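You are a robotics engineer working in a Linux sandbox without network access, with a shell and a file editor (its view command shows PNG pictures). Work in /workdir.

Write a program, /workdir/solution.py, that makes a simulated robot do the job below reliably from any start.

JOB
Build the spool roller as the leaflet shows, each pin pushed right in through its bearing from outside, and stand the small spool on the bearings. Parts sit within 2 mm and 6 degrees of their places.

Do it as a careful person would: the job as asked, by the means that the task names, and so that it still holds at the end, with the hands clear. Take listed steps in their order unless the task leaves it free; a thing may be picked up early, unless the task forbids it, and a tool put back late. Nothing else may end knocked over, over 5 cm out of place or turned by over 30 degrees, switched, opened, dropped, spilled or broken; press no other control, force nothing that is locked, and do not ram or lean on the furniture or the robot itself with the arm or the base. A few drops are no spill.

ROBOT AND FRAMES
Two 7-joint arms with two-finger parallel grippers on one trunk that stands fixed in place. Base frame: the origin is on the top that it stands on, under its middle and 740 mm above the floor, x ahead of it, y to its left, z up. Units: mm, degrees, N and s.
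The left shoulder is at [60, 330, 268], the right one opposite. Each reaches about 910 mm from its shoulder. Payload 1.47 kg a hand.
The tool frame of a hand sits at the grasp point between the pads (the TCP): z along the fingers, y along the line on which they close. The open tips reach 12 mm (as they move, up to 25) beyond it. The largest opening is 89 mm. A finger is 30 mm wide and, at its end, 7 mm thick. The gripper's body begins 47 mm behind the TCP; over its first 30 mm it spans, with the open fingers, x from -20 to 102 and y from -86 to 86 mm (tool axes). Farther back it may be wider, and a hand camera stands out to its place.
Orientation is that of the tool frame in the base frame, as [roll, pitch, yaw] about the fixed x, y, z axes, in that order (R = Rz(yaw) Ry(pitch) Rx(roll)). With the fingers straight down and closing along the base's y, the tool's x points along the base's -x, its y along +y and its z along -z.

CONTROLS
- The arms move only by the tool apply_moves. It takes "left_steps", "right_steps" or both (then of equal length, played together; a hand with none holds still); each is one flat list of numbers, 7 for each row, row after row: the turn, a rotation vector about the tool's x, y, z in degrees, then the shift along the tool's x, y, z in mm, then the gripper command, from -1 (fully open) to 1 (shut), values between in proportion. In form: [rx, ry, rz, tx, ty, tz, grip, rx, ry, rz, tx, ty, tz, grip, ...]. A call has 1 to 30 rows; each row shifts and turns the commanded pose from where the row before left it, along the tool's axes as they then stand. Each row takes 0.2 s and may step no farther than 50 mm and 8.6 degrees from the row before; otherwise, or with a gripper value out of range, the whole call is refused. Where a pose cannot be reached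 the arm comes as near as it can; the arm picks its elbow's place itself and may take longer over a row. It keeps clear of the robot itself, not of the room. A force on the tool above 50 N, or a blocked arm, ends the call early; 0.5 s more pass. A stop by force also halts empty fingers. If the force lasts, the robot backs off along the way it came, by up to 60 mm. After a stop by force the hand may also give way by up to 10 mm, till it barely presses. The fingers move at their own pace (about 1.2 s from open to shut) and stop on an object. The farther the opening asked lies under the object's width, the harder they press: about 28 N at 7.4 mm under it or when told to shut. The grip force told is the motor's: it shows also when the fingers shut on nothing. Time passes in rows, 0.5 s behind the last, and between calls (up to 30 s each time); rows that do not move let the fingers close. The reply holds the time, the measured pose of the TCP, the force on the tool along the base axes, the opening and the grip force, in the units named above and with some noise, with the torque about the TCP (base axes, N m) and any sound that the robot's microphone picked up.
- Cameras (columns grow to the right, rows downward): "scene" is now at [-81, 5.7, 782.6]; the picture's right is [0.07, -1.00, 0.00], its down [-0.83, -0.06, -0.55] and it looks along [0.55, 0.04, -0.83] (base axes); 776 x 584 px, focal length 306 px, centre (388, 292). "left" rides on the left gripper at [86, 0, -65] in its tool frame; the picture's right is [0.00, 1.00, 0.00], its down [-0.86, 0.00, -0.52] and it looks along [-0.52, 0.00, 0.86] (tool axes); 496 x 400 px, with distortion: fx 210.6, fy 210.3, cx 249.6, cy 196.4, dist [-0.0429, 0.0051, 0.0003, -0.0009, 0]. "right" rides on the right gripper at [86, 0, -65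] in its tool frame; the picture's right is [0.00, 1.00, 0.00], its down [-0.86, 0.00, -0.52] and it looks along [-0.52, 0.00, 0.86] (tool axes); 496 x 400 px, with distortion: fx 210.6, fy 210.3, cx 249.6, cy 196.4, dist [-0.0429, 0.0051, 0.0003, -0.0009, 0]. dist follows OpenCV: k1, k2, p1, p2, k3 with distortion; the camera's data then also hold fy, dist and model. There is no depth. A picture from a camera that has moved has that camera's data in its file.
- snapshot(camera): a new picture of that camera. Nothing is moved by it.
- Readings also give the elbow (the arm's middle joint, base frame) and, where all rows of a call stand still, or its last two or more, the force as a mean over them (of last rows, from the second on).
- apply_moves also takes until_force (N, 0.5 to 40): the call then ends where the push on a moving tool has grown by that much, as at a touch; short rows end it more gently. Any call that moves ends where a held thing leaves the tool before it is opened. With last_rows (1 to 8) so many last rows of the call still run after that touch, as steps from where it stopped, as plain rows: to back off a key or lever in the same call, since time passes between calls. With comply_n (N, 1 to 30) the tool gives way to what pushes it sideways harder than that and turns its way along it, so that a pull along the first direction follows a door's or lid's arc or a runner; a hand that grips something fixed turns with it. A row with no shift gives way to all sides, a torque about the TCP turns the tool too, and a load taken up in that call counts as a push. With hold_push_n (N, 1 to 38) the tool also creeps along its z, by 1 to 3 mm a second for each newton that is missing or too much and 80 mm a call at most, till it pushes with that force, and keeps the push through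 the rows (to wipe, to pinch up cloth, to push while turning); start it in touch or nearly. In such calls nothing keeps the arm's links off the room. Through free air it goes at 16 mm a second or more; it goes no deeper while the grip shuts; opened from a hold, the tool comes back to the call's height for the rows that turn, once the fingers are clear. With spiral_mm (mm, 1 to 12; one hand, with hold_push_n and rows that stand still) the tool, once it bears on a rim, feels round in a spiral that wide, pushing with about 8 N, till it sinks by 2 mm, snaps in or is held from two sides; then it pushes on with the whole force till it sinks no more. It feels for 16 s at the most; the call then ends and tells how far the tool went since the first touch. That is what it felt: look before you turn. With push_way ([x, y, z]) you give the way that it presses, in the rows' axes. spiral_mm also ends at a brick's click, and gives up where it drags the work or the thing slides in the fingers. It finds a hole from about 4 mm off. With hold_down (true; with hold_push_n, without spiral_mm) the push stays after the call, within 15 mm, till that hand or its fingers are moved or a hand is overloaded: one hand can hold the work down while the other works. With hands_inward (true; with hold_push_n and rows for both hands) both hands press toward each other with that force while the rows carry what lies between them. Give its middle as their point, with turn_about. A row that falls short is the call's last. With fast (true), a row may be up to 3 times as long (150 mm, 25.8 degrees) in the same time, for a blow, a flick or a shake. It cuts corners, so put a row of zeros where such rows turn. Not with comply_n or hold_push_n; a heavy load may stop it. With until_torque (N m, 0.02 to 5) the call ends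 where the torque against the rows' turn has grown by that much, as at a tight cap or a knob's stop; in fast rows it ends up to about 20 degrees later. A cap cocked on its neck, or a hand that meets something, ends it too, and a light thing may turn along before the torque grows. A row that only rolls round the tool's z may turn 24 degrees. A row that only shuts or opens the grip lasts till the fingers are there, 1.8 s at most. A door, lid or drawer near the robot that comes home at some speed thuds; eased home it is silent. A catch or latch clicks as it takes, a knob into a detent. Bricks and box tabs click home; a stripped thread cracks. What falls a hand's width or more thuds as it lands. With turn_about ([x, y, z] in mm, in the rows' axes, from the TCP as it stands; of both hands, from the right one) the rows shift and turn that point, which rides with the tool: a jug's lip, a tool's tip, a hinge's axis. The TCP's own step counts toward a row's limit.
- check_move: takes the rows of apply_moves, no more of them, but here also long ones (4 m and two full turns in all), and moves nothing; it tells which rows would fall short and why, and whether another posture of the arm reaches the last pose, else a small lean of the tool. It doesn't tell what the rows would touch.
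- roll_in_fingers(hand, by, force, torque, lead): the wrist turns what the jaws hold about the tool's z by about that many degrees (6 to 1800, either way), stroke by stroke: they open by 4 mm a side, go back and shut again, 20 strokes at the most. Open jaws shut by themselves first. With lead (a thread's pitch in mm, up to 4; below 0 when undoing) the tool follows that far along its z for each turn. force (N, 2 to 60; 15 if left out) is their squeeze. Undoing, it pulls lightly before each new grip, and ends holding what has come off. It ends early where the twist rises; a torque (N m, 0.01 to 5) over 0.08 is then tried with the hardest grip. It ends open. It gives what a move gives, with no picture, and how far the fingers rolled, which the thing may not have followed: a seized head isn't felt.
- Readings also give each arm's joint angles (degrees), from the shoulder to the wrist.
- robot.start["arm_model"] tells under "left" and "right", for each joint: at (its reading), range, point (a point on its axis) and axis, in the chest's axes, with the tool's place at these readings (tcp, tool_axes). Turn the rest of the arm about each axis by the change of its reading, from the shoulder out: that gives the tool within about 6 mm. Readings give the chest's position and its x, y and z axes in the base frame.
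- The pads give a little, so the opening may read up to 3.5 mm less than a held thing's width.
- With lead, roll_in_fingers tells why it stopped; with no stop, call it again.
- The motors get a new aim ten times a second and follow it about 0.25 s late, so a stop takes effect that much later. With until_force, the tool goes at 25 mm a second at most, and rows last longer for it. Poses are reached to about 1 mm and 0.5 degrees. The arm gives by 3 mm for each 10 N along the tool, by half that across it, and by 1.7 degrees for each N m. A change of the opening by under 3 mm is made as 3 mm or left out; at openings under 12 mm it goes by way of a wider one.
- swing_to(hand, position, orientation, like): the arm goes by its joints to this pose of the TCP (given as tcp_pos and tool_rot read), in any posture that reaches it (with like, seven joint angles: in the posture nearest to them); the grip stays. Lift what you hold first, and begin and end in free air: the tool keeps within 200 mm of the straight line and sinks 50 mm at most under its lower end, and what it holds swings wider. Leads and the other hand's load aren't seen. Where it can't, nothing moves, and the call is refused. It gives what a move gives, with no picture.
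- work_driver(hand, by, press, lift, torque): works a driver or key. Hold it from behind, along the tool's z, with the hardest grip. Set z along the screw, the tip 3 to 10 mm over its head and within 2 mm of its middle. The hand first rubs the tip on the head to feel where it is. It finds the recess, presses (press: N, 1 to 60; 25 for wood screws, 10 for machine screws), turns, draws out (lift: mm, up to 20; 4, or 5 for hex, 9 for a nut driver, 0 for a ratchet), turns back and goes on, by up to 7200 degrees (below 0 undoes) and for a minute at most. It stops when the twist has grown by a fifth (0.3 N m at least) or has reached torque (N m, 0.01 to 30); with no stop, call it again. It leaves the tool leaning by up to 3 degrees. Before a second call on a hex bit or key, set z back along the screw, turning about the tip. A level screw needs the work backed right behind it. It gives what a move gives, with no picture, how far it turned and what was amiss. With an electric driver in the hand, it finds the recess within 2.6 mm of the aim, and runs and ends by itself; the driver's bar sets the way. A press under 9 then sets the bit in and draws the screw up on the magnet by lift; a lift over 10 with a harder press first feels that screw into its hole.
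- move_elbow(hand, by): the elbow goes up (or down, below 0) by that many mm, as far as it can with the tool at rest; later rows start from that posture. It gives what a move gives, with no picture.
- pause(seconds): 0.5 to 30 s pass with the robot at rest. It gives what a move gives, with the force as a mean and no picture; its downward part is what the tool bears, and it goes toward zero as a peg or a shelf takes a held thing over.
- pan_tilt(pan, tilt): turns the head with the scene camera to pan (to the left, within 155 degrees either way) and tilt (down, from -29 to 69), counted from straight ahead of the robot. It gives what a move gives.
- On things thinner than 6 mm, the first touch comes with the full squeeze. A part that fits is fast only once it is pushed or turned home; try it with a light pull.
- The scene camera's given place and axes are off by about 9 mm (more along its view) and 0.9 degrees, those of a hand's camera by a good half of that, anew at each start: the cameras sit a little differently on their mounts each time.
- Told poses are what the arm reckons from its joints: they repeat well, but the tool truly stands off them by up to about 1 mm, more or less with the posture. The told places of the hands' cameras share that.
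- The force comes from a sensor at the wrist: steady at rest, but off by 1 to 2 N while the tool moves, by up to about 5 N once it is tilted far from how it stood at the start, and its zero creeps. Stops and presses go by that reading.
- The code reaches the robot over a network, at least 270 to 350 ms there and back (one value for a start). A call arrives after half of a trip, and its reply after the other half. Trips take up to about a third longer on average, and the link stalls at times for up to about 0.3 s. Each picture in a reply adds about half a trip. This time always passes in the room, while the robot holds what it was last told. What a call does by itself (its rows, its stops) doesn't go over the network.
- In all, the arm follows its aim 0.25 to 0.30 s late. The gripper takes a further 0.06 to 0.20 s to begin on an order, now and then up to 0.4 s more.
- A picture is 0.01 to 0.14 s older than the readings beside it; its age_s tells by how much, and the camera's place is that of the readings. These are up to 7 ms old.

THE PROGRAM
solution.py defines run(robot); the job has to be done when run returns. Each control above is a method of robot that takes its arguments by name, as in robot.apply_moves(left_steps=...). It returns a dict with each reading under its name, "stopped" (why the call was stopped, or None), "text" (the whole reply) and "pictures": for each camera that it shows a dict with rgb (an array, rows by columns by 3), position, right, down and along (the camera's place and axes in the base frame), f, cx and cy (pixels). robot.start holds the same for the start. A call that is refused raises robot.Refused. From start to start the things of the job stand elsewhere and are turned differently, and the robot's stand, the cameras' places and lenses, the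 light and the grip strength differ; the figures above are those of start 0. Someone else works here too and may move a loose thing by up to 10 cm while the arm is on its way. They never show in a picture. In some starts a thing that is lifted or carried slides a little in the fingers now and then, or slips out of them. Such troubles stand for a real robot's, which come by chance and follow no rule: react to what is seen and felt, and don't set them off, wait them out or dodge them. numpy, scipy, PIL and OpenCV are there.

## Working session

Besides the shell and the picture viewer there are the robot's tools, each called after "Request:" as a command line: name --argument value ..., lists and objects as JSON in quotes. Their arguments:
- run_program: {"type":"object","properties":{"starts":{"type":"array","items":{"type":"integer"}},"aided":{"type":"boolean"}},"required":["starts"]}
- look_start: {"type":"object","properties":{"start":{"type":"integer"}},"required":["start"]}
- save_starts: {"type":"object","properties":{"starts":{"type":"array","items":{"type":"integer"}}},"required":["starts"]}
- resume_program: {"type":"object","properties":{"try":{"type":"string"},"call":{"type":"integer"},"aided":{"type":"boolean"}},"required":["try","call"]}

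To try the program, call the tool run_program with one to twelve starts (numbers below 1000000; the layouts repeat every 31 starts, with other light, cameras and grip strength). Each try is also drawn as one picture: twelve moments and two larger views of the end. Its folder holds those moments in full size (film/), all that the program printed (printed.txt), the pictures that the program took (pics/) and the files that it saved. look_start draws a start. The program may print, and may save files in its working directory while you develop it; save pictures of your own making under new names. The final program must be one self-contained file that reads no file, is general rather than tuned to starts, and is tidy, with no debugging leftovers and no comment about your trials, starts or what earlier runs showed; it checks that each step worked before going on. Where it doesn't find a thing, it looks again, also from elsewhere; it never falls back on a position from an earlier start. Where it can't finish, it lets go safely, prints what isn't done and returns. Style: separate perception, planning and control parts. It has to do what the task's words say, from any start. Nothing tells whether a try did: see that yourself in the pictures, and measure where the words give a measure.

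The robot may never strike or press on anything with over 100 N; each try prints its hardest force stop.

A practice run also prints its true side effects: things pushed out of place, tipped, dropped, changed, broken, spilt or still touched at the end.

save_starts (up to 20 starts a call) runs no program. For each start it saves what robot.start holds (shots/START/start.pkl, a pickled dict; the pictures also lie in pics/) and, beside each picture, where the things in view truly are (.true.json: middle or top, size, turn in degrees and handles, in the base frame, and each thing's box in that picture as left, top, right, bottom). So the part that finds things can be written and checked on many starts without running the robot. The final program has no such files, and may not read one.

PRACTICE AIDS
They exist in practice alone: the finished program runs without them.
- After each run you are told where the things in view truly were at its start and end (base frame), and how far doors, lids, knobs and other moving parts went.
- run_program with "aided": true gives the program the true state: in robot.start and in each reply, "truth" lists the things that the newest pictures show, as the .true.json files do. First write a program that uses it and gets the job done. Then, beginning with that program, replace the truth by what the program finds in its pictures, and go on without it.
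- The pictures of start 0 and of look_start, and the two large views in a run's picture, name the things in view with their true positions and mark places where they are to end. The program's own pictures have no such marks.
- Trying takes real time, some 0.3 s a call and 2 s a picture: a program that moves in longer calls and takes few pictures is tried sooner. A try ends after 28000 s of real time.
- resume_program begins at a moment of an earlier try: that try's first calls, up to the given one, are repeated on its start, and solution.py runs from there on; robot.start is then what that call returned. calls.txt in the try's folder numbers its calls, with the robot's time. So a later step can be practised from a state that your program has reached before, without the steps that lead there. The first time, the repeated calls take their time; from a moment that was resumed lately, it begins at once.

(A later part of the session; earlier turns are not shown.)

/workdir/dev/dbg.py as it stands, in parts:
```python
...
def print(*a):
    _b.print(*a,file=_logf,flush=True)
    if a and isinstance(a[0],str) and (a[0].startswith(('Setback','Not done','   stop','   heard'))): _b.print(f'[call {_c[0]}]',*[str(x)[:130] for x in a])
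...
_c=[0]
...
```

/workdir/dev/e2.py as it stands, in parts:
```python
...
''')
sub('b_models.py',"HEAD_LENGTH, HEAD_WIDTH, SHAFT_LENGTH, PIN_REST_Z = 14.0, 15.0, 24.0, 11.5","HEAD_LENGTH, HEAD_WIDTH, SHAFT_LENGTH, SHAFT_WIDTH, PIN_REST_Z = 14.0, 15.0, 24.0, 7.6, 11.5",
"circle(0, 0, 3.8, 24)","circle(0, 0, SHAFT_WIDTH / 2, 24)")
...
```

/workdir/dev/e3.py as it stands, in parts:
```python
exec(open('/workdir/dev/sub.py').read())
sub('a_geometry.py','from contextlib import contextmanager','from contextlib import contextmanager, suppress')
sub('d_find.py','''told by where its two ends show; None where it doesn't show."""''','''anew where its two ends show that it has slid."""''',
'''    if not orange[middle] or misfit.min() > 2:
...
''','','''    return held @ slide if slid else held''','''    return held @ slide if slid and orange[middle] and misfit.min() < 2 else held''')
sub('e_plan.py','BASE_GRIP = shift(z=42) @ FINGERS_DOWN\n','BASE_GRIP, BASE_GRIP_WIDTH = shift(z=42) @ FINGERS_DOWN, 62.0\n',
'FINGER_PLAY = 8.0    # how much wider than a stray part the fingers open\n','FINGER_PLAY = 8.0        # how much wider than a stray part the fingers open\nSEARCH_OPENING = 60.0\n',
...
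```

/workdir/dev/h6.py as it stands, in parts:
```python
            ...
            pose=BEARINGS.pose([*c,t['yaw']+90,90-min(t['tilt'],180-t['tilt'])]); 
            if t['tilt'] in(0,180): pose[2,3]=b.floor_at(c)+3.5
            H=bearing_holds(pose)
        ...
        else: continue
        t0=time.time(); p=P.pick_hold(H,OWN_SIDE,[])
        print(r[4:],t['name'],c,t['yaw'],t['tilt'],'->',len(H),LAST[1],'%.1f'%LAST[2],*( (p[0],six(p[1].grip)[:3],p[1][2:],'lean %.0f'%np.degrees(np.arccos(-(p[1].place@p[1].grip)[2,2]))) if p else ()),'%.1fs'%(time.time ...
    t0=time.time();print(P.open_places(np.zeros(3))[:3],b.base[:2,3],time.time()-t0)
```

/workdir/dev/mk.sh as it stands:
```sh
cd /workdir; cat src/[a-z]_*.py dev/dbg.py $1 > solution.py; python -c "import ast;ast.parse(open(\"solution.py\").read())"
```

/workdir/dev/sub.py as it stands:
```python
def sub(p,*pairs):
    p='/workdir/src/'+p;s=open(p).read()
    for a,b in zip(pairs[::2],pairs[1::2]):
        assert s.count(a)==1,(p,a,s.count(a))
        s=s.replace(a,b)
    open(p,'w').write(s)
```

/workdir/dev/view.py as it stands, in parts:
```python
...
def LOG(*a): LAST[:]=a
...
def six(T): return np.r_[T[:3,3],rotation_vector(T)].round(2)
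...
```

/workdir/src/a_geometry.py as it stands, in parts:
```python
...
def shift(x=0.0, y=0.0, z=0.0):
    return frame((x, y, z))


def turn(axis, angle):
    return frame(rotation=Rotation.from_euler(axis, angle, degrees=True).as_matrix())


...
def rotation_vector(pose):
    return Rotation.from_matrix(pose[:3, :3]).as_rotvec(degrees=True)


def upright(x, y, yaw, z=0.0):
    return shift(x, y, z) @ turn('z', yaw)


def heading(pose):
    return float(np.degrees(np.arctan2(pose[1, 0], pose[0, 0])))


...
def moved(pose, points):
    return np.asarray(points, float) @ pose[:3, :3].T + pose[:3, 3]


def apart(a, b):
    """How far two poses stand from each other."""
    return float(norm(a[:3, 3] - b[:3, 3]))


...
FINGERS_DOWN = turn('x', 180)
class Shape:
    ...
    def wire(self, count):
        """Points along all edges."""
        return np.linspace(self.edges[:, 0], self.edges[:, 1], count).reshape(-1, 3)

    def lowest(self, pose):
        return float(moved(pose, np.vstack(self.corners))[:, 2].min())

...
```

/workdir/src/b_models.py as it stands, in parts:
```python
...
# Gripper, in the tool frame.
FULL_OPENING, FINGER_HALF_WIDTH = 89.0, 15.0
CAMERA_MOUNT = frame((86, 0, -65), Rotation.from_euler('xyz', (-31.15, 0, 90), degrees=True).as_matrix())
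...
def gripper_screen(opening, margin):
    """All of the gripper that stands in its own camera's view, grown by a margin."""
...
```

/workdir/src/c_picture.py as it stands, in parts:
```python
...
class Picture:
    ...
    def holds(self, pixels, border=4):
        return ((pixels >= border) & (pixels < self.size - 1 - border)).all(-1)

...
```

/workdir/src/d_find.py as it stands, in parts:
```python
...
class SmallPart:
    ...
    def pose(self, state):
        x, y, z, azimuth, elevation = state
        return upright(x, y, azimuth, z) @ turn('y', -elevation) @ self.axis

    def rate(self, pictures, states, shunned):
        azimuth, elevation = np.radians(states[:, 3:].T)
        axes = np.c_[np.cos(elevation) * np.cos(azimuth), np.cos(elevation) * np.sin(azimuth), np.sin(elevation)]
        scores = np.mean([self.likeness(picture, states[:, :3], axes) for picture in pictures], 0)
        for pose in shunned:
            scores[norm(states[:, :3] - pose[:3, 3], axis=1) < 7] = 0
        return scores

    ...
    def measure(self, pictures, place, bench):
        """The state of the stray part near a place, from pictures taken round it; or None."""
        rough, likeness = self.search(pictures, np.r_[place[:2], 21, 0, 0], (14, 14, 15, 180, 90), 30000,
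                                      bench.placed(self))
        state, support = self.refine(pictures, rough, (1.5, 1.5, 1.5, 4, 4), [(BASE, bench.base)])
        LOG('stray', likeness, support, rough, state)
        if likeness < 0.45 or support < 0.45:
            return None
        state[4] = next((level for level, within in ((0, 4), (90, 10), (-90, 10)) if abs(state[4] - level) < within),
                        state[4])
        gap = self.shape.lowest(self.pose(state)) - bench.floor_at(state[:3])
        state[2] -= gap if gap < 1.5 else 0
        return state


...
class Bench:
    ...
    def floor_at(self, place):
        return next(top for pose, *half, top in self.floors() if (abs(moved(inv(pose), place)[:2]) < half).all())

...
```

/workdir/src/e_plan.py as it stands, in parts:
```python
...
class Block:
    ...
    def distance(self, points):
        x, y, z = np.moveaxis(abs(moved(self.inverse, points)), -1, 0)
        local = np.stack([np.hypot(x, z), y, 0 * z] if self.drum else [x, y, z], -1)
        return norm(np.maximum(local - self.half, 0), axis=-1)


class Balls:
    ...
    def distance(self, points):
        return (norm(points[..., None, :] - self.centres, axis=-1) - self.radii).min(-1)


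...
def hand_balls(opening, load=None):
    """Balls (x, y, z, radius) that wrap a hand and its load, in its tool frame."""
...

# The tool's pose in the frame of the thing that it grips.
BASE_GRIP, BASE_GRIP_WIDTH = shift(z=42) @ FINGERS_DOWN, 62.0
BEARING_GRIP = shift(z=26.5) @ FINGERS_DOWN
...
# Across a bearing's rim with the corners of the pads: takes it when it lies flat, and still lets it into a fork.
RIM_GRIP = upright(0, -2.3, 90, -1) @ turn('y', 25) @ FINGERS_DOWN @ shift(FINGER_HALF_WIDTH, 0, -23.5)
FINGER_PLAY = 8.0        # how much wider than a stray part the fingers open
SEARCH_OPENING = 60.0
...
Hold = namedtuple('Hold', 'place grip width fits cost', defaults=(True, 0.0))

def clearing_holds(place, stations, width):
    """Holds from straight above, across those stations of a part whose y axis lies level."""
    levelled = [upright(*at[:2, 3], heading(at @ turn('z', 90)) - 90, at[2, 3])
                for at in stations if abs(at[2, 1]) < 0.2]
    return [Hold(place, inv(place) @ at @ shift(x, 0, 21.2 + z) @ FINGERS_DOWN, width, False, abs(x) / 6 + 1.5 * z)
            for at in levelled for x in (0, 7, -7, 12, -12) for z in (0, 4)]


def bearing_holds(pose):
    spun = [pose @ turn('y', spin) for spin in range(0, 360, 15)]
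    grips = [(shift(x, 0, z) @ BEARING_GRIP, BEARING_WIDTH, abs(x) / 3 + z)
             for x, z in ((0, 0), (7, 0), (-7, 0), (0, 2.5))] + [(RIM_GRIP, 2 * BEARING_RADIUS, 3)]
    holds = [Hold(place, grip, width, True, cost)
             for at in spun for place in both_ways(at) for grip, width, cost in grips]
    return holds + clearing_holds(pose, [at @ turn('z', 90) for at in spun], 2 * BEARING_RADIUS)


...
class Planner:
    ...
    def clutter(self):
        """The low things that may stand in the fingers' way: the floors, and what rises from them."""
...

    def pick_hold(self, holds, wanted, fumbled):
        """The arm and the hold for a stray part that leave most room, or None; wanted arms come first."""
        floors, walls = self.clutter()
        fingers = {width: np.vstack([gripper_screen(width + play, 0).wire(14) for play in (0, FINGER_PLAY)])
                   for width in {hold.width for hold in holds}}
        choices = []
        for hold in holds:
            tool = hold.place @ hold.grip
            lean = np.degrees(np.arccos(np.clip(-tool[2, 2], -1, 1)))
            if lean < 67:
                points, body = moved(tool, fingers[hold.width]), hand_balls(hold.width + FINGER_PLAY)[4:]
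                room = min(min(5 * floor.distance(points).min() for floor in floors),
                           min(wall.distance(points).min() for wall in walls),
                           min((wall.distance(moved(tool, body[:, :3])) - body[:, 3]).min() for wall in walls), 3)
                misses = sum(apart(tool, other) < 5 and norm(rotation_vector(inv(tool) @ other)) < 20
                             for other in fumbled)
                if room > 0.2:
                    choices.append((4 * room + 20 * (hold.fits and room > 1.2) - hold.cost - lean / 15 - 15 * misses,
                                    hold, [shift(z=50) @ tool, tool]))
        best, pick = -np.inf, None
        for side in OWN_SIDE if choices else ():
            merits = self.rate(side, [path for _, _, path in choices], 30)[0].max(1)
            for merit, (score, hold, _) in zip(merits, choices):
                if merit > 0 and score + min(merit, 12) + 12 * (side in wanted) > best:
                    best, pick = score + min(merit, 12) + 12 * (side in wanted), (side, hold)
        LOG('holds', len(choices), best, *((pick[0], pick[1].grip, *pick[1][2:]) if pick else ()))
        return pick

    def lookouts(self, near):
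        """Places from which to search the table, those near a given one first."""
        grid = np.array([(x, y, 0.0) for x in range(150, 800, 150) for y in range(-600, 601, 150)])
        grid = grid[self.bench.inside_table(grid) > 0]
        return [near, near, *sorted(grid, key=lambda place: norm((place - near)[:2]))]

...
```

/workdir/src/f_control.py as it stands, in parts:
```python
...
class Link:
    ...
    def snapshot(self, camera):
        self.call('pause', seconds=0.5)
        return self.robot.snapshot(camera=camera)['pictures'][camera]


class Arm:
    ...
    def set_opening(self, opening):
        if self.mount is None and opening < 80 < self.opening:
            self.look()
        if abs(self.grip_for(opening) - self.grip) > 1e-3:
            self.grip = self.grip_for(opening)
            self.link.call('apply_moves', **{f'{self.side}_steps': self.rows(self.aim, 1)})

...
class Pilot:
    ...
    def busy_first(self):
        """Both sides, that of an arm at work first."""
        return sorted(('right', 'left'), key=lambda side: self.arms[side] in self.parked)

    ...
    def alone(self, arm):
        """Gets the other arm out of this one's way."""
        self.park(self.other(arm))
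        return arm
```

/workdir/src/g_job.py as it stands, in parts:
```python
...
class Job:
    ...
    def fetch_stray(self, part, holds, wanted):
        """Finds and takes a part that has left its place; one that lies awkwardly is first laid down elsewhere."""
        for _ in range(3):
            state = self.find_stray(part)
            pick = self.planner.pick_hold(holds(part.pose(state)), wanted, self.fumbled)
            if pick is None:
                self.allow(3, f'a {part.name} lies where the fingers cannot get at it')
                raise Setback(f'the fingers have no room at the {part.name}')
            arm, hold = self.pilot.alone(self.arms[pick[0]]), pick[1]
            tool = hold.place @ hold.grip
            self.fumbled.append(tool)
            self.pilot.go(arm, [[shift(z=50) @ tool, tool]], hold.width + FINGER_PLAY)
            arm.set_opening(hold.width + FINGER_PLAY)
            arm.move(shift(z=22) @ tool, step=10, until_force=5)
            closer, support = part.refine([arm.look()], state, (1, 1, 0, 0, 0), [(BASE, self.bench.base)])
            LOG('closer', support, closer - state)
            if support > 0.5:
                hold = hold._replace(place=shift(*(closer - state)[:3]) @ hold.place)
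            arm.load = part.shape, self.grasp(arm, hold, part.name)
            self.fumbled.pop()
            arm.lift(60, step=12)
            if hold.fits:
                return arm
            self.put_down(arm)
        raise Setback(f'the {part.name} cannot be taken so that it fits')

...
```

```bash
cd /workdir && cat > dev/e4.py <<'E'
exec(open('/workdir/dev/sub.py').read())
s=open('/workdir/src/e_plan.py').read()
a=s.index('def clearing_holds('); b=s.index('def bearing_holds(')
s=s[:a]+'''def clearing_holds(place, stations, width):
    """Holds from above, with the pads' ends or corners, across those stations of a part whose y axis lies level."""
    grips = [(shift(x, 0, z) @ FINGERS_DOWN, abs(x) / 6 + 1.5 * z) for x in (0, 7, -7, 12, -12) for z in (0, 4)]
    grips = [(grip @ shift(z=-PAD_REACH), cost) for grip, cost in grips]
    grips += [(corner_grip(lean), 2) for lean in (20, -20, 40, -40)]
    levelled = [upright(*at[:2, 3], heading(at @ turn('z', 90)) - 90, at[2, 3] - 2.3)
                for at in stations if abs(at[2, 1]) < 0.2]
    return [Hold(place, inv(place) @ at @ grip, width, False, cost) for at in levelled for grip, cost in grips]


'''+s[b:]
a=s.index('    def pick_hold('); b=s.index('    def lookouts(')
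s=s[:a]+'''    def rate_holds(self, holds, play, fumbled):
        """Those holds that have room for fingers opened by so much more than the part, as (score, hold) pairs."""
        floors, walls = self.clutter()
        fingers = {width: np.vstack([gripper_screen(opening, 0).wire(14) for opening in (width, width + play)])
                   for width in {hold.width for hold in holds}}
        rated = []
        for hold in holds:
            tool, body = hold.place @ hold.grip, hand_balls(hold.width + play)[4:]
            lean = np.degrees(np.arccos(np.clip(-tool[2, 2], -1, 1)))
            if lean > 67:
                continue
            points, centres = moved(tool, fingers[hold.width]), moved(tool, body[:, :3])
            room = min(3, *(5 * floor.distance(points).min() for floor in floors),
                       *(wall.distance(points).min() for wall in walls),
                       *((wall.distance(centres) - body[:, 3]).min() for wall in walls))
            misses = sum(apart(tool, other) < 5 and norm(rotation_vector(inv(tool) @ other)) < 20 for other in fumbled)
            if room > 0.3:
                rated.append((4 * room + 20 * (hold.fits and room > 1.2) - hold.cost - lean / 15 - 15 * misses, hold))
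        return rated

    def pick_hold(self, holds, bonuses, fumbled):
        """The arm, the hold and the opening that suit a stray part best, or None; each arm has its bonus."""
        choices = []
        for play in FINGER_PLAYS:
            rated = self.rate_holds(holds, play, fumbled)
            paths = [[shift(z=height) @ hold.place @ hold.grip for height in (50, 0)] for _, hold in rated]
            for side, bonus in bonuses.items() if rated else ():
                choices += [(score + min(merit, 12) + bonus + 2 * play, side, hold, hold.width + play)
                            for (score, hold), merit in zip(rated, self.rate(side, paths, 30)[0].max(1)) if merit > 0]
        best = max(choices, key=lambda choice: choice[0], default=None)
        LOG('holds', len(choices), *((best[0], best[1], best[2].grip, *best[2][2:], best[3]) if best else ()))
        return best and best[1:]

'''+s[b:]
open('/workdir/src/e_plan.py','w').write(s)
sub('e_plan.py',
'''# The tool's pose in the frame of the thing that it grips.
''','''def corner_grip(lean):
    """A hand that leans about the line on which it closes, with the lower corner of its pads at the origin."""
    return turn('y', lean) @ FINGERS_DOWN @ shift(-np.sign(lean) * FINGER_HALF_WIDTH, 0, -PAD_REACH)


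# The tool's pose in the frame of the thing that it grips.
''',
"RIM_GRIP = upright(0, -2.3, 90, -1) @ turn('y', 25) @ FINGERS_DOWN @ shift(FINGER_HALF_WIDTH, 0, -23.5)",
"RIM_GRIP = shift(0, -2.3, -1) @ turn('x', -90) @ turn('z', 90) @ corner_grip(-65)",
"FINGER_PLAY = 8.0        # how much","FINGER_PLAYS = (8, 4)    # how much")
sub('b_models.py',"FULL_OPENING, FINGER_HALF_WIDTH = 89.0, 15.0","FULL_OPENING, FINGER_HALF_WIDTH, PAD_REACH = 89.0, 15.0, 23.5")
sub('d_find.py',
'''        gap = self.shape.lowest(self.pose(state)) - bench.floor_at(state[:3])
        state[2] -= gap if gap < 1.5 else 0
''','''        floor, *_, top = bench.floor_at(state[:3])
        if abs(state[4]) == 90:
            state[3] = heading(floor)
        gap = self.shape.lowest(self.pose(state)) - top
        state[2] -= gap if gap < 1.5 else 0
''',
"next(top for pose, *half, top in self.floors() if (abs(moved(inv(pose), place)[:2]) < half).all())",
"next(flat for flat in self.floors() if (abs(moved(inv(flat[0]), place)[:2]) < flat[1:3]).all())")
sub('g_job.py',
'''            pick = self.planner.pick_hold(holds(part.pose(state)), wanted, self.fumbled)
''','''            bonuses = {side: 12 * (side in wanted) - 3 * k for k, side in enumerate(self.pilot.busy_first())}
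            pick = self.planner.pick_hold(holds(part.pose(state)), bonuses, self.fumbled)
''',
'''            arm, hold = self.pilot.alone(self.arms[pick[0]]), pick[1]
            tool = hold.place @ hold.grip
''','''            side, hold, opening = pick
            arm, tool = self.pilot.alone(self.arms[side]), hold.place @ hold.grip
''',
'''tool]], hold.width + FINGER_PLAY)
            arm.set_opening(hold.width + FINGER_PLAY)''','''tool]], opening)
            arm.set_opening(opening)''')
E
python dev/e4.py; sed -i 's/b.floor_at(c)/b.floor_at(c)[3]/g; s/pick_hold(H,OWN_SIDE,\[\])/pick_hold(H,dict(right=0,left=-3),[])/; s/pose\[2,3\]=b.floor_at(c)\[3\]+3.5/pose=BEARINGS.pose([*c[:2],b.floor_at(c)[3]+3.5,heading(b.floor_at(c)[0]),90])/; s/,.%.1f.%LAST\[2\],/,/; s/p\[1\]\[2:\],/p[1][2:4],p[2],/' dev/h6.py
python - <<'E'
exec(open('/workdir/dev/view.py').read())
print(six(RIM_GRIP), six(upright(0, -2.3, 90, -1) @ turn('y', 25) @ FINGERS_DOWN @ shift(FINGER_HALF_WIDTH, 0, -23.5)))
E
python dev/h6.py 2>/dev/null | grep -v "^ *\[" | cut -c1-170
```

```text
[ -0.    21.23  13.96 113.44 113.44 -25.15] [  0.    21.23  13.96 113.44 113.44 -25.15]
start5 skate bearing [457.  -1.  20.] 98.0 90 -> 268 52 right [ 7.   0.  26.5] (7.0, True) 15.0 lean 0 0.8s
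start5 axle pin [476. -71.  23.] -29.0 90 -> 62 24 right [15.  -0.  21.2] (7.6, False) 15.6 lean 0 0.4s
start5 skate bearing [ 416. -213.    8.] 115.0 0 -> 576 30 right [-0.   24.91 -6.06] (22.0, False) 30.0 lean 20 1.9s
start5 axle pin [ 493. -350.   11.] 90.0 90 -> 62 0 0.3s
start5 skate bearing [ 409. -260.   15.] 81.0 90 -> 268 56 right [ 0.  0. 29.] (7.0, True) 15.0 lean 0 0.7s
start5 axle pin [ 424. -273.   11.] -35.0 90 -> 62 168 right [-17.    0.   19.4] (15.0, True) 23.0 lean 0 0.5s
start5 skate bearing [485. -71.  13.] -78.0 180 -> 576 0 1.7s
start5 axle pin [ 586. -165.    7.] 30.0 90 -> 62 192 right [-17.    0.   19.4] (15.0, True) 23.0 lean 0 0.6s
start17 skate bearing [ 421. -385.   21.] 97.0 90 -> 268 0 0.6s
start17 axle pin [ 508. -162.   13.] 131.0 95 -> 62 184 right [ 9.85  0.   21.12] (7.6, False) 15.6 lean 0 0.6s
start17 skate bearing [ 460. -102.   11.] 132.0 90 -> 268 271 right [ 0.   0.  26.5] (7.0, True) 15.0 lean 0 1.0s
start17 axle pin [ 508. -317.   11.] 98.0 90 -> 62 0 0.4s
start17 skate bearing [ 432. -228.   15.] 116.0 90 -> 268 254 right [ 0.   0.  26.5] (7.0, True) 15.0 lean 0 1.0s
start17 axle pin [ 478. -290.   10.] 104.0 81 -> 62 120 right [-17.    0.   19.4] (15.0, True) 23.0 lean 9 0.6s
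start17 skate bearing [469. -26.  20.] 82.0 90 -> 268 26 right [-0.   21.23 13.96] (22.0, True) 30.0 lean 25 0.7s
start17 axle pin [ 483. -207.   11.] 98.0 90 -> 62 84 right [-17.    0.   19.4] (15.0, True) 23.0 lean 0 0.5s
start23 skate bearing [304. -24.  11.] 171.0 90 -> 268 108 right [ 0.   0.  26.5] (7.0, True) 15.0 lean 30 1.0s
start23 axle pin [ 534. -420.   10.] 51.0 81 -> 62 100 right [-17.    0.   19.4] (15.0, True) 23.0 lean 9 0.5s
start23 skate bearing [ 413. -330.   15.] 86.0 90 -> 268 50 right [-7.   0.  26.5] (7.0, True) 15.0 lean 15 0.7s
start23 axle pin [517. -30.  16.] 167.0 90 -> 62 16 right [15.   0.  21.2] (7.6, False) 11.6 lean 0 0.4s
start23 skate bearing [ 474. -206.    8.] -132.0 180 -> 576 50 right [-0.   21.23 13.96] (22.0, True) 30.0 lean 65 1.8s
start23 axle pin [ 454. -278.   11.] -131.0 90 -> 62 150 right [-17.    0.   21.9] (15.0, True) 23.0 lean 0 0.6s
start23 skate bearing [ 432. -215.    8.] 113.0 180 -> 576 321 right [-0.   21.23 13.96] (22.0, True) 30.0 lean 65 2.1s
start23 axle pin [ 479. -234.   11.] 95.0 90 -> 62 84 right [-17.    0.   21.9] (15.0, True) 23.0 lean nan 0.4s
start29 skate bearing [432. -65.   4.] -175.0 0 -> 576 1300 right [-0.   21.23 13.96] (22.0, True) 30.0 lean 65 2.8s
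start29 axle pin [ 213. -213.   11.] 38.0 90 -> 62 0 0.3s
start29 skate bearing [325.  12.   4.] 27.0 0 -> 576 62 right [-3.03 24.91 -5.25] (22.0, False) 30.0 lean 20 1.8s
start29 axle pin [231. -87.  10.] 39.0 81 -> 62 8 right [10.09  0.   25.55] (7.6, False) 15.6 lean 20 0.4s
start29 skate bearing [348.  99.   4.] -102.0 0 -> 576 180 right [ 0.  21.2  0. ] (22.0, False) 30.0 lean 0 1.9s
start29 axle pin [343.  17.  10.] -149.0 95 -> 62 80 right [-4.8 -0.  25.1] (15.0, False) 23.0 lean 0 0.4s
start29 skate bearing [334. -10.   9.] -57.0 35 -> 324 180 right [-0.   21.23 13.96] (22.0, True) 30.0 lean 30 0.9s
start29 axle pin [544. -12.   7.] -137.0 90 -> 62 232 right [-17.    0.   19.4] (15.0, True) 23.0 lean 0 0.5s
```

```bash
cd /workdir && sh dev/mk.sh && grep -n "resum" -r dev/*.py | head -3; sed -n '120,126p' runs/033_start23/calls.txt
```

```text
120 206.4 s swing_to
121 207.7 s apply_moves
122 209.1 s apply_moves
123 213.5 s swing_to
124 213.9 s snapshot
125 216.1 s swing_to
126 217.4 s pause
```

Request:
resume_program --try "033_start23" --call 122 --aided true

```text
start 23: the program crashed; ended at 209 s after 0 calls; force stops 0; side effects: none; picture: runs/034_start23/film.png
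truly, at the start (base frame, mm): roller base middle [514.0, -28.0, 22.0], turned 56.0 degrees; skate bearing middle [408.0, -411.0, 21.0], turned 95.0 degrees; axle pin middle [503.0, -403.0, 11.0], turned 95.0 degrees; skate bearing middle [403.0, -355.0, 21.0], turned 95.0 degrees; axle pin middle [498.0, -347.0, 11.0], turned 95.0 degrees; skate bearing middle [399.0, -299.0, 21.0], turned 95.0 degrees; axle pin middle [483.0, -292.0, 11.0], turned 95.0 degrees; skate bearing middle [394.0, -244.0, 21.0], turned 95.0 degrees; axle pin middle [478.0, -236.0, 11.0], turned 95.0 degrees; small spool middle [480.0, 244.0, 76.0], turned 108.0 degrees; leaflet middle [196.0, -31.0, 133.0], turned 81.0 degrees; roller parts tray middle [451.0, -323.0, 9.0], turned 95.0 degrees; small spool tray middle [480.0, 244.0, 8.0], turned 108.0 degrees
truly, at the end (base frame, mm): roller base middle [514.0, -28.0, 22.0], turned 56.0 degrees; skate bearing middle [304.0, -24.0, 11.0], turned 171.0 degrees; axle pin middle [534.0, -420.0, 10.0], turned 51.0 degrees; skate bearing middle [413.0, -330.0, 15.0], turned 86.0 degrees; axle pin middle [517.0, -30.0, 16.0], turned 167.0 degrees; skate bearing middle [474.0, -206.0, 8.0], turned -132.0 degrees; axle pin middle [454.0, -278.0, 11.0], turned -131.0 degrees; skate bearing middle [432.0, -215.0, 8.0], turned 113.0 degrees; axle pin middle [479.0, -234.0, 11.0], turned 95.0 degrees; small spool middle [480.0, 244.0, 76.0], turned 108.0 degrees; roller parts tray middle [451.0, -323.0, 9.0], turned 95.0 degrees; leaflet middle [196.0, -31.0, 133.0], turned 81.0 degrees; small spool tray middle [480.0, 244.0, 8.0], turned 108.0 degrees
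Traceback (most recent call last):
  File "solution.py", line 2061, in run
    Job(robot).run()
    ~~~~~~~~~~~~~~^^
  File "solution.py", line 1537, in run
    self.bench.survey(Picture(self.link.reply['pictures']['scene']), ['leaflet'])
                              ~~~~~~~~~~~~~~~~~~~~~~~~~~~^^^^^^^^^
KeyError: 'scene'
```

```bash
cd /workdir && cat >> dev/dbg.py <<'E'
_run=run
def run(robot):
    if 'scene' not in robot.start.get('pictures',{}):
        robot.start['pictures']=robot.snapshot(camera='scene')['pictures']; _c[0]+=1
    _run(robot)
E
sh dev/mk.sh
```

```text
(no output)
```

Request:
resume_program --try "033_start23" --call 122 --aided true

```text
start 23: the program ran to its end; ended at 2232 s after 1180 calls; force stops 0; side effects: none; picture: runs/035_start23/film.png
truly, at the start (base frame, mm): roller base middle [514.0, -28.0, 22.0], turned 56.0 degrees; skate bearing middle [408.0, -411.0, 21.0], turned 95.0 degrees; axle pin middle [503.0, -403.0, 11.0], turned 95.0 degrees; skate bearing middle [403.0, -355.0, 21.0], turned 95.0 degrees; axle pin middle [498.0, -347.0, 11.0], turned 95.0 degrees; skate bearing middle [399.0, -299.0, 21.0], turned 95.0 degrees; axle pin middle [483.0, -292.0, 11.0], turned 95.0 degrees; skate bearing middle [394.0, -244.0, 21.0], turned 95.0 degrees; axle pin middle [478.0, -236.0, 11.0], turned 95.0 degrees; small spool middle [480.0, 244.0, 76.0], turned 108.0 degrees; leaflet middle [196.0, -31.0, 133.0], turned 81.0 degrees; roller parts tray middle [451.0, -323.0, 9.0], turned 95.0 degrees; small spool tray middle [480.0, 244.0, 8.0], turned 108.0 degrees
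truly, at the end (base frame, mm): roller base middle [512.0, -27.0, 22.0], turned 153.0 degrees; skate bearing middle [486.0, 10.0, 26.0], turned -27.0 degrees; axle pin middle [464.0, -34.0, 26.0], turned 153.0 degrees; skate bearing middle [468.0, -27.0, 26.0], turned -27.0 degrees; axle pin middle [561.0, -20.0, 26.0], turned -27.0 degrees; skate bearing middle [557.0, -27.0, 26.0], turned 153.0 degrees; axle pin middle [490.0, 16.0, 26.0], turned 153.0 degrees; skate bearing middle [538.0, -64.0, 26.0], turned -48.0 degrees; axle pin middle [535.0, -71.0, 26.0], turned -27.0 degrees; small spool middle [513.0, -27.0, 96.0], turned 153.0 degrees; roller parts tray middle [454.0, -324.0, 9.0], turned 94.0 degrees; small spool tray middle [478.0, 244.0, 8.0], turned 108.0 degrees
[call 446] Setback: the pin cannot be taken so that it fits.
[call 625] Setback: the fingers shut to 0 mm on the pin.
[call 663] Setback: the fingers shut to 0 mm on the pin.
[call 701] Setback: the fingers shut to 0 mm on the pin.
[call 739] Setback: the fingers shut to 0 mm on the pin.
[call 777] Setback: the fingers shut to 0 mm on the pin.
[call 847] Setback: the fingers have no room at the pin.
[call 884] Setback: the fingers shut to 0 mm on the pin.
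[call 912] Setback: the fingers have no room at the pin.
[call 1150]    stop 1150 stopped in row 3 (left hand): the arm was blocked; the commanded pose is now the measured one
```

```bash
cd /workdir && grep -v "route\|KIND\|pocket\|racked\|teal in\|press \|standout\|suspects\|^ \[" runs/035_start23/log.txt | cut -c1-210 | head -150
```

```text
   [p1] leaflet 0.89 [210.37 -21.67   0.     0.     0.    79.71]
== survey [['leaflet', 'base', 'spool', 'tray']] t 209.1 call 1
   [p2] leaflet 0.89 [210.37 -21.67   0.     0.     0.    79.71]
   [p2] base 0.94 [531.41 -20.94   0.     0.     0.    55.82]
   [p2] spool 0.84 [499.75 252.62  75.5    0.     0.   -74.01]
   [p2] tray 0.95 [ 465.62 -319.69    0.      0.      0.     94.93]
== inspect [] t 220.0 call 6
   [p2] mount 0.97 [-1.16 -2.28  3.05  0.04  0.4   0.43]
   [p3] work pose -inf 28.04 [513.97 -27.51   0.     0.     0.   -30.  ]
== move_base [[-86.55348433432985]] t 228.3 call 9
   [p4] grasp [ 0.03  0.65 -0.08  0.14 -0.13 -0.24] 61.90 [ 0.  -0.5 -0.3]
== inspect [] t 254.1 call 24
== fit_bearing [(-1, -1)] t 258.7 call 28
== fetch_bearing [] t 258.7 call 28
== fetch_stray [] t 265.7 call 32
== find_stray [] t 265.7 call 32
   [p10] stray 1.00 0.88 [ 473.62 -206.39    8.07   70.78   85.16] [ 473.79 -206.26    7.79   71.77   87.66]
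      measured [ 473.8 -206.3    7.5   95.3   90. ] truth [([474.0, -206.0, 8.0], -132.0, 180)]
   [p10] holds 44 59.30 right [ -0.    21.23  13.96 113.44 113.44 -25.15] 22.00 True 3 30.00
   [p11] closer 0.89 [-0.24  0.45  0.    0.    0.  ]
   [p11] grasp [ 0.52 -0.31 -0.    0.12 -0.   -0.01] 22.00 [-0.4 -0.2  0.2]
   [p13] bearing in 0.00 [ 0.17  0.33 16.59 -0.11  0.08 -0.36]
== inspect [] t 336.7 call 74
== fit_bearing [(-1, 1)] t 342.1 call 78
== fetch_bearing [] t 342.1 call 78
== fetch_stray [] t 348.8 call 82
== find_stray [] t 348.8 call 82
   [p19] stray 1.00 0.84 [ 431.34 -214.79    8.16    0.02   86.04] [ 431.74 -214.69    7.95    0.29   91.39]
      measured [ 431.7 -214.7    7.5   95.    90. ] truth [([432.0, -215.0, 8.0], 113.0, 180)]
   [p19] holds 320 64.67 right [ -0.    21.23  13.96 113.44 113.44 -25.15] 22.00 True 3 30.00
   [p20] closer 0.82 [-0.15  0.62  0.    0.    0.  ]
   [p20] grasp [ 0.67 -0.2   0.09  0.28  0.1  -0.08] 22.00 [-0.3 -0.1  0.2]
   [p22] bearing in 0.00 [ 0.35  0.75 16.74 -0.05  0.25  0.17]
== inspect [] t 418.0 call 124
== fit_bearing [(1, -1)] t 422.9 call 128
== fetch_bearing [] t 422.9 call 128
== fetch_stray [] t 429.8 call 132
== find_stray [] t 429.8 call 132
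   [p29] stray 0.62 0.67 [303.94 -24.19  11.86 -94.62  -1.68] [303.68 -24.19  11.17 -97.08  -0.36]
      measured [303.7 -24.2  11.  -97.1   0. ] truth [([304.0, -24.0, 11.0], 171.0, 90)]
   [p29] holds 96 70.00 right [  0.    0.   26.5 180.    0.    0. ] 7.00 True 0.00 15.00
   [p30] closer 0.78 [ 0.34 -0.3   0.    0.    0.  ]
   [p30] grasp [ 0.05 -0.2   0.2  -0.16  0.2  -0.24] 7.20 [-0.1  0.   0. ]
   [p32] bearing in 0.00 [-0.1   0.63  6.01  0.03 -0.09 -0.3 ]
== inspect [] t 503.0 call 177
== fit_bearing [(1, 1)] t 510.5 call 181
== fetch_bearing [] t 510.5 call 181
== fetch_stray [] t 517.2 call 185
== find_stray [] t 517.2 call 185
   [p38] stray 0.13 0.35 [ 404.49 -201.95    9.69  -74.87  -54.55] [ 404.4  -203.22    9.78  -74.32  -46.43]
      measured None truth []
   [p42] stray 0.10 0.29 [ 461.98 -192.12   34.41 -145.42  -28.6 ] [ 462.53 -191.51   33.96 -144.95  -30.69]
      measured None truth []
   [p49] stray 0.27 0.50 [486.4   12.69  17.02 -26.78  56.82] [485.32  12.19  17.69 -27.27  58.6 ]
      measured None truth [([490.0, 11.0, 25.0], 150.0, 90)]
   [p49] mount 0.75 [ 1.37 -0.19  2.09  1.1   0.34 -1.32]
   [p50] mount 0.95 [ 1.46  0.77  4.59  0.09  0.02 -0.14]
   [p54] stray 0.26 0.36 [491.09  -9.32  39.81 128.84  77.15] [491.76  -9.66  40.75 132.02  77.35]
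      measured None truth [([469.0, -26.0, 25.0], -30.0, 90)]
   [p58] stray 0.15 0.34 [569.97 180.64   8.22 -19.5   69.99] [569.55 180.22   8.04 -22.34  67.55]
      measured None truth []
   [p62] stray 0.61 0.70 [ 413.31 -329.49   14.97  179.96    0.58] [ 413.07 -329.68   15.32  177.49   -1.29]
      measured [ 413.1 -329.7   15.   177.5    0. ] truth [([413.0, -330.0, 15.0], 86.0, 90)]
   [p62] holds 70 68.57 right [  0.   0.  29. 180.   0.   0.] 7.00 True 2.50 15.00
   [p63] closer 0.67 [-0.24 -0.53  0.    0.    0.  ]
   [p63] grasp [-0.16  0.58  0.2   0.1  -0.   -0.01] 7.20 [-0.1 -0.5  0.7]
   [p65] bearing in 0.00 [-0.37 -0.37  3.64  0.12  0.24  0.04]
== inspect [] t 764.4 call 332
== fetch_pin [['left', 'right']] t 770.6 call 335
== fetch_stray [['left', 'right']] t 777.7 call 339
== find_stray [] t 777.7 call 339
   [p71] stray 0.82 0.83 [507.74 -29.64  17.34  -8.96  -0.22] [507.2  -29.13  17.    -9.82   0.46]
      measured [507.2 -29.1  16.4  -9.8   0. ] truth [([512.0, -30.0, 16.0], 80.0, 90)]
   [p71] holds 24 41.97 right [ 15.   -0.   21.2 180.   -0.   -0. ] 7.60 False 1.17 15.60
   [p72] closer 0.87 [-0.32 -0.12  0.    0.    0.  ]
   [p72] grasp [-0.41 -0.24 -0.11  0.    0.   -0.02] 7.60 [-0.1 -0.2  0.7]
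== put_down [] t 825.7 call 367
== find_stray [] t 839.0 call 374
   [p76] stray 0.91 0.86 [ 348.3  -119.58    7.95  -10.44    3.29] [ 348.22 -119.72    7.97   -9.95    0.43]
      measured [ 348.2 -119.7    7.4   -9.9    0. ] truth [([353.0, -121.0, 7.0], 80.0, 90)]
   [p76] holds 184 52.00 right [ -7.    0.   21.2 180.   -0.   -0. ] 15.00 False 0.00 23.00
   [p77] closer 0.94 [-0.19  0.25  0.    0.    0.  ]
   [p77] grasp [-0.21  0.18  0.09 -0.1   0.   -0.35] 14.80 [-0.5 -0.1  0.6]
== put_down [] t 884.4 call 403
== find_stray [] t 896.7 call 410
   [p81] stray 0.90 0.86 [379.92  89.2    7.99  -9.21   0.97] [379.99  89.36   7.8   -9.66   0.79]
      measured [380.   89.4   7.4  -9.7   0. ] truth [([385.0, 88.0, 7.0], 80.0, 90)]
   [p81] holds 172 52.00 right [ -7.    0.   21.2 180.   -0.   -0. ] 15.00 False 0.00 23.00
   [p82] closer 0.94 [-0.31  0.32  0.    0.    0.  ]
   [p82] grasp [ 0.01 -0.05  0.29 -0.1   0.   -0.36] 14.80 [-0.4 -0.2  0.9]
== put_down [] t 941.4 call 439
Setback: the pin cannot be taken so that it fits.
== recover [] t 955.1 call 446
== inspect [] t 959.0 call 448
== fetch_pin [['left', 'right']] t 963.5 call 452
== fetch_stray [['left', 'right']] t 970.6 call 456
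== find_stray [] t 970.6 call 456
   [p88] stray 0.89 0.92 [ 350.78 -120.36    7.43   -9.51   -0.6 ] [ 350.04 -120.05    7.81   -9.21    0.67]
      measured [ 350.  -120.1    7.4   -9.2    0. ] truth [([355.0, -121.0, 7.0], 81.0, 90)]
   [p88] holds 192 55.57 right [-11.    0.   21.9   0.  180.    0. ] 15.00 True 5.50 23.00
   [p89] closer 0.92 [0.57 0.02 0.   0.   0.  ]
   [p89] grasp [ 0.26  0.03  0.09  0.   -0.    0.09] 14.80 [-0.3 -0.1  0.5]
== fit_pin [(-1, -1)] t 1023.9 call 486
   [p91] held pin 0.15 [0.   0.   0.75 0.   1.5  0.  ] 0.12
   [p91] pin in 0 0 10.67 [ 6.91 -0.09  0.91 -0.12  0.02  0.14] [-0.35 -0.79 -0.2 ]
== inspect [] t 1083.8 call 520
== fetch_pin [['left', 'right']] t 1090.5 call 524
== fetch_stray [['left', 'right']] t 1097.4 call 528
== find_stray [] t 1097.4 call 528
   [p97] stray 0.96 0.85 [ 454.58 -275.8    12.15  -41.46   -1.62] [ 454.43 -275.89   11.84  -41.05    0.74]
      measured [ 454.4 -275.9   11.4  -41.     0. ] truth [([458.0, -279.0, 11.0], -131.0, 90)]
   [p97] holds 174 72.00 right [-17.    0.   19.4   0.  180.    0. ] 15.00 True 0.00 23.00
   [p98] closer 0.92 [ 0.5  -0.47  0.    0.    0.  ]
   [p98] grasp [ 0.24 -0.34  0.39  0.1  -0.1  -0.05] 14.80 [ 0.1 -0.1  0.6]
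== fit_pin [(1, -1)] t 1149.6 call 556
   [p100] held pin 0.12 [0.  0.  0.5 0.  0.  0. ] 0.50
   [p100] pin in 0 0 10.69 [ 8.86 -0.27  0.67 -0.01  0.01 -0.11] [ 0.36 -0.04  0.  ]
== inspect [] t 1207.4 call 589
== fetch_pin [['left']] t 1213.5 call 593
== fetch_stray [['left']] t 1220.3 call 597
== find_stray [] t 1220.3 call 597
   [p106] stray 0.56 0.49 [532.42 -78.64  33.02 100.89  53.94] [532.76 -77.35  33.27  99.8   57.62]
      measured [532.8 -77.3  33.3  99.8  57.6] truth [([540.0, -70.0, 26.0], -26.0, 90)]
   [p106] holds 72 44.09 left [  25.8    -0.     18.46  140.26   -0.   -112.82] 7.60 False 2 15.60
   [p107] closer 0.42 [-0.12  1.07  0.    0.    0.  ]
   [p107] grasp [-0.38 -0.87  0.61  0.17 -0.   -0.1 ] 0.00 [-0.4  0.   1.5]
Setback: the fingers shut to 0 mm on the pin.
== recover [] t 1268.9 call 625
== inspect [] t 1273.1 call 627
== fetch_pin [['left']] t 1282.0 call 632
== fetch_stray [['left']] t 1288.9 call 636
== find_stray [] t 1288.9 call 636
   [p113] stray 0.55 0.46 [531.87 -79.08  33.32 104.56  52.73] [531.86 -77.29  33.   107.53  54.49]
      measured [531.9 -77.3  33.  107.5  54.5] truth [([540.0, -70.0, 26.0], -26.0, 90)]
   [p113] holds 44 41.83 left [ 24.45   0.    20.34 160.03  -0.   -82.4 ] 7.60 False 7.17 15.60
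   [p114] closer 0.47 [ 0.54 -0.62  0.    0.    0.  ]
   [p114] grasp [-0.3  -0.27 -0.19  0.3   0.1   0.03] 0.00 [-0.1  0.3  1.3]
Setback: the fingers shut to 0 mm on the pin.
== recover [] t 1336.4 call 663
== inspect [] t 1340.6 call 665
== fetch_pin [['left']] t 1350.1 call 670
== fetch_stray [['left']] t 1357.1 call 674
== find_stray [] t 1357.1 call 674
   [p120] stray 0.56 0.47 [532.4  -78.93  33.01 105.55  52.18] [532.03 -77.49  32.86 106.97  54.2 ]
      measured [532.  -77.5  32.9 107.   54.2] truth [([540.0, -70.0, 26.0], -26.0, 90)]
   [p120] holds 44 41.83 left [  24.34   -0.     20.42    0.   -125.8    -0.  ] 7.60 False 7.17 15.60
   [p121] closer 0.24 [-0.56 -0.54  0.    0.    0.  ]
   [p121] grasp [-0.27 -0.17 -0.05 -0.1  -0.    0.17] 0.00 [-0.3  0.   1.2]
Setback: the fingers shut to 0 mm on the pin.
== recover [] t 1404.3 call 701
```

```bash
cd /workdir && grep -v "route\|KIND\|pocket\|racked\|teal in\|press \|standout\|suspects\|^ \[\|^== inspect\|^== recover\|^== fetch\|^== find" runs/035_start23/log.txt | cut -c1-190 | tail -62
```

```text
   [p121] grasp [-0.27 -0.17 -0.05 -0.1  -0.    0.17] 0.00 [-0.3  0.   1.2]
Setback: the fingers shut to 0 mm on the pin.
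   [p127] stray 0.54 0.45 [532.2  -78.39  32.37 103.12  51.17] [531.51 -77.32  32.23 106.72  55.08]
      measured [531.5 -77.3  32.2 106.7  55.1] truth [([540.0, -70.0, 26.0], -26.0, 90)]
   [p127] holds 44 40.35 left [ 21.79   0.    24.27 159.61  -0.   -83.22] 7.60 False 8.00 15.60
   [p128] closer 0.26 [ 0.24 -0.    0.    0.    0.  ]
   [p128] grasp [ 0.28 -0.17  0.18  0.1   0.1   0.12] 0.00 [-0.4 -0.3  1.2]
Setback: the fingers shut to 0 mm on the pin.
   [p134] stray 0.56 0.45 [532.05 -78.95  32.35 103.23  51.36] [531.76 -77.44  32.24 103.75  55.01]
      measured [531.8 -77.4  32.2 103.7  55. ] truth [([540.0, -70.0, 26.0], -26.0, 90)]
   [p134] holds 44 41.00 left [  21.76   -0.     24.28   -0.   -124.99   -0.  ] 7.60 False 8.00 15.60
   [p135] closer 0.33 [-0.62 -0.55  0.    0.    0.  ]
   [p135] grasp [-0.02  0.33  0.79 -0.1   0.   -0.05] 0.00 [-0.1  0.5  1.6]
Setback: the fingers shut to 0 mm on the pin.
   [p141] stray 0.54 0.34 [532.03 -78.86  34.08 106.08  52.34] [531.83 -78.56  34.79 108.5   50.54]
      measured None truth [([540.0, -70.0, 26.0], -26.0, 90)]
   [p145] stray 0.46 0.38 [460.36 -43.59  19.62 131.06 -67.46] [460.8  -41.95  19.09 131.34 -65.67]
      measured None truth [([468.0, -35.0, 26.0], 154.0, 90)]
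   [p151] stray 0.48 0.60 [530.4  -77.76  21.05 139.36 -48.92] [531.05 -78.06  20.3  148.96 -55.7 ]
      measured [531.  -78.1  30.  149.  -55.7] truth [([540.0, -70.0, 26.0], -26.0, 90)]
   [p151] holds 0
Setback: the fingers have no room at the pin.
   [p157] stray 0.55 0.46 [531.65 -78.5   33.11 104.71  50.84] [531.77 -77.23  32.73 106.53  55.44]
      measured [531.8 -77.2  32.7 106.5  55.4] truth [([540.0, -70.0, 26.0], -26.0, 90)]
   [p157] holds 44 40.24 left [ 28.75   0.    14.29 159.34  -0.   -83.73] 7.60 False 6.00 15.60
   [p158] closer 0.38 [1.12 0.25 0.   0.   0.  ]
   [p158] grasp [-0.43  0.31  0.51 -0.    0.1   0.33] 0.00 [-0.2  0.4  1.7]
Setback: the fingers shut to 0 mm on the pin.
   [p164] stray 0.52 0.48 [538.06 -85.85  22.43 -35.42 -41.36] [538.63 -84.62  22.91 -39.67 -40.37]
      measured [538.6 -84.6  26.1 -39.7 -40.4] truth [([540.0, -70.0, 26.0], -26.0, 90)]
   [p164] holds 0
Setback: the fingers have no room at the pin.
   [p170] stray 0.53 0.43 [532.47 -78.47  34.17 108.36  50.55] [533.39 -78.    33.29 111.97  51.81]
      measured None truth [([540.0, -70.0, 26.0], -26.0, 90)]
   [p174] stray 0.45 0.35 [460.14 -42.55  19.57 131.81 -65.27] [460.2  -42.34  19.78 132.12 -65.43]
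      measured None truth [([468.0, -35.0, 26.0], 154.0, 90)]
   [p178] stray 0.55 0.35 [ 494.43 -238.4    18.91 -101.63   61.16] [ 495.26 -238.12   18.66 -104.1    60.78]
      measured None truth [([484.0, -235.0, 11.0], 94.0, 90)]
   [p183] stray 0.46 0.40 [538.21 -80.6   33.09  28.17  41.77] [539.09 -80.75  33.19  28.07  43.97]
      measured None truth [([540.0, -70.0, 26.0], -26.0, 90)]
   [p187] stray 0.51 0.38 [537.72 -81.47  32.93   0.83  57.8 ] [538.37 -80.88  33.24   2.63  59.5 ]
      measured None truth [([540.0, -70.0, 26.0], -26.0, 90)]
   [p191] stray 0.96 0.89 [ 531.99 -419.14   12.1   -39.74   -9.88] [ 532.32 -419.2    11.57  -39.56   -7.81]
      measured [ 532.3 -419.2   11.3  -39.6   -7.8] truth [([536.0, -422.0, 10.0], 50.0, 81)]
   [p191] holds 104 55.31 right [-17.    0.   19.4   0.  180.    0. ] 15.00 True 0.00 23.00
   [p192] closer 0.84 [ 0.77 -0.18  0.    0.    0.  ]
   [p192] grasp [ 0.25 -0.55 -0.01 -0.21  0.29  0.04] 14.80 [ 0.2  0.3 -0.1]
== move_base [(180, -180)] t 1981.0 call 1039
   [p193] grasp [-0.22  0.12 -0.22 -0.13 -0.2   0.3 ] 61.90 [-1.1  0.9  4.3]
== fit_pin [(-1, -1)] t 2024.9 call 1062
   [p196] held pin 0.15 [ 0.    0.   -0.25  0.    1.    0.  ] -0.67
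   [p196] pin in 0 0 10.93 [9.14 0.44 0.57 0.03 0.16 0.06] [0.31 0.49 0.1 ]
   [p199] grasp [ 0.25 -0.41 -0.3   0.3   0.3   0.08] 14.80 [0.4 0.  0.4]
== fit_pin [(1, -1)] t 2114.0 call 1115
   [p201] held pin 0.12 [0.   0.   0.25 0.   0.   0.  ] 0.25
   [p201] pin in 0 0 11.25 [ 9.97  0.49  0.5  -0.   -0.02  0.31] [ 0.57 -0.73 -1.1 ]
   stop 1150 stopped in row 3 (left hand): the arm was blocked; the commanded pose is now the measured one
== stand_spool [] t 2182.5 call 1156
   [p203] grasp [-1.07  0.07  0.88 -0.06 -0.09 -0.02] 46.10 [-1.   0.3  1.8]
   [p204] held spool 0.83 [0.42 0.08 0.97 0.05 0.   0.02]
   [p204] spool down [ 0.27 -0.09  0.24  0.   -0.03 -0.34] [ 0.1 -0.2 -0.5]
   [p205] spool 0.96 0.95 [ 0.07  0.04  0.15 -0.06 -0.21  0.01]
```

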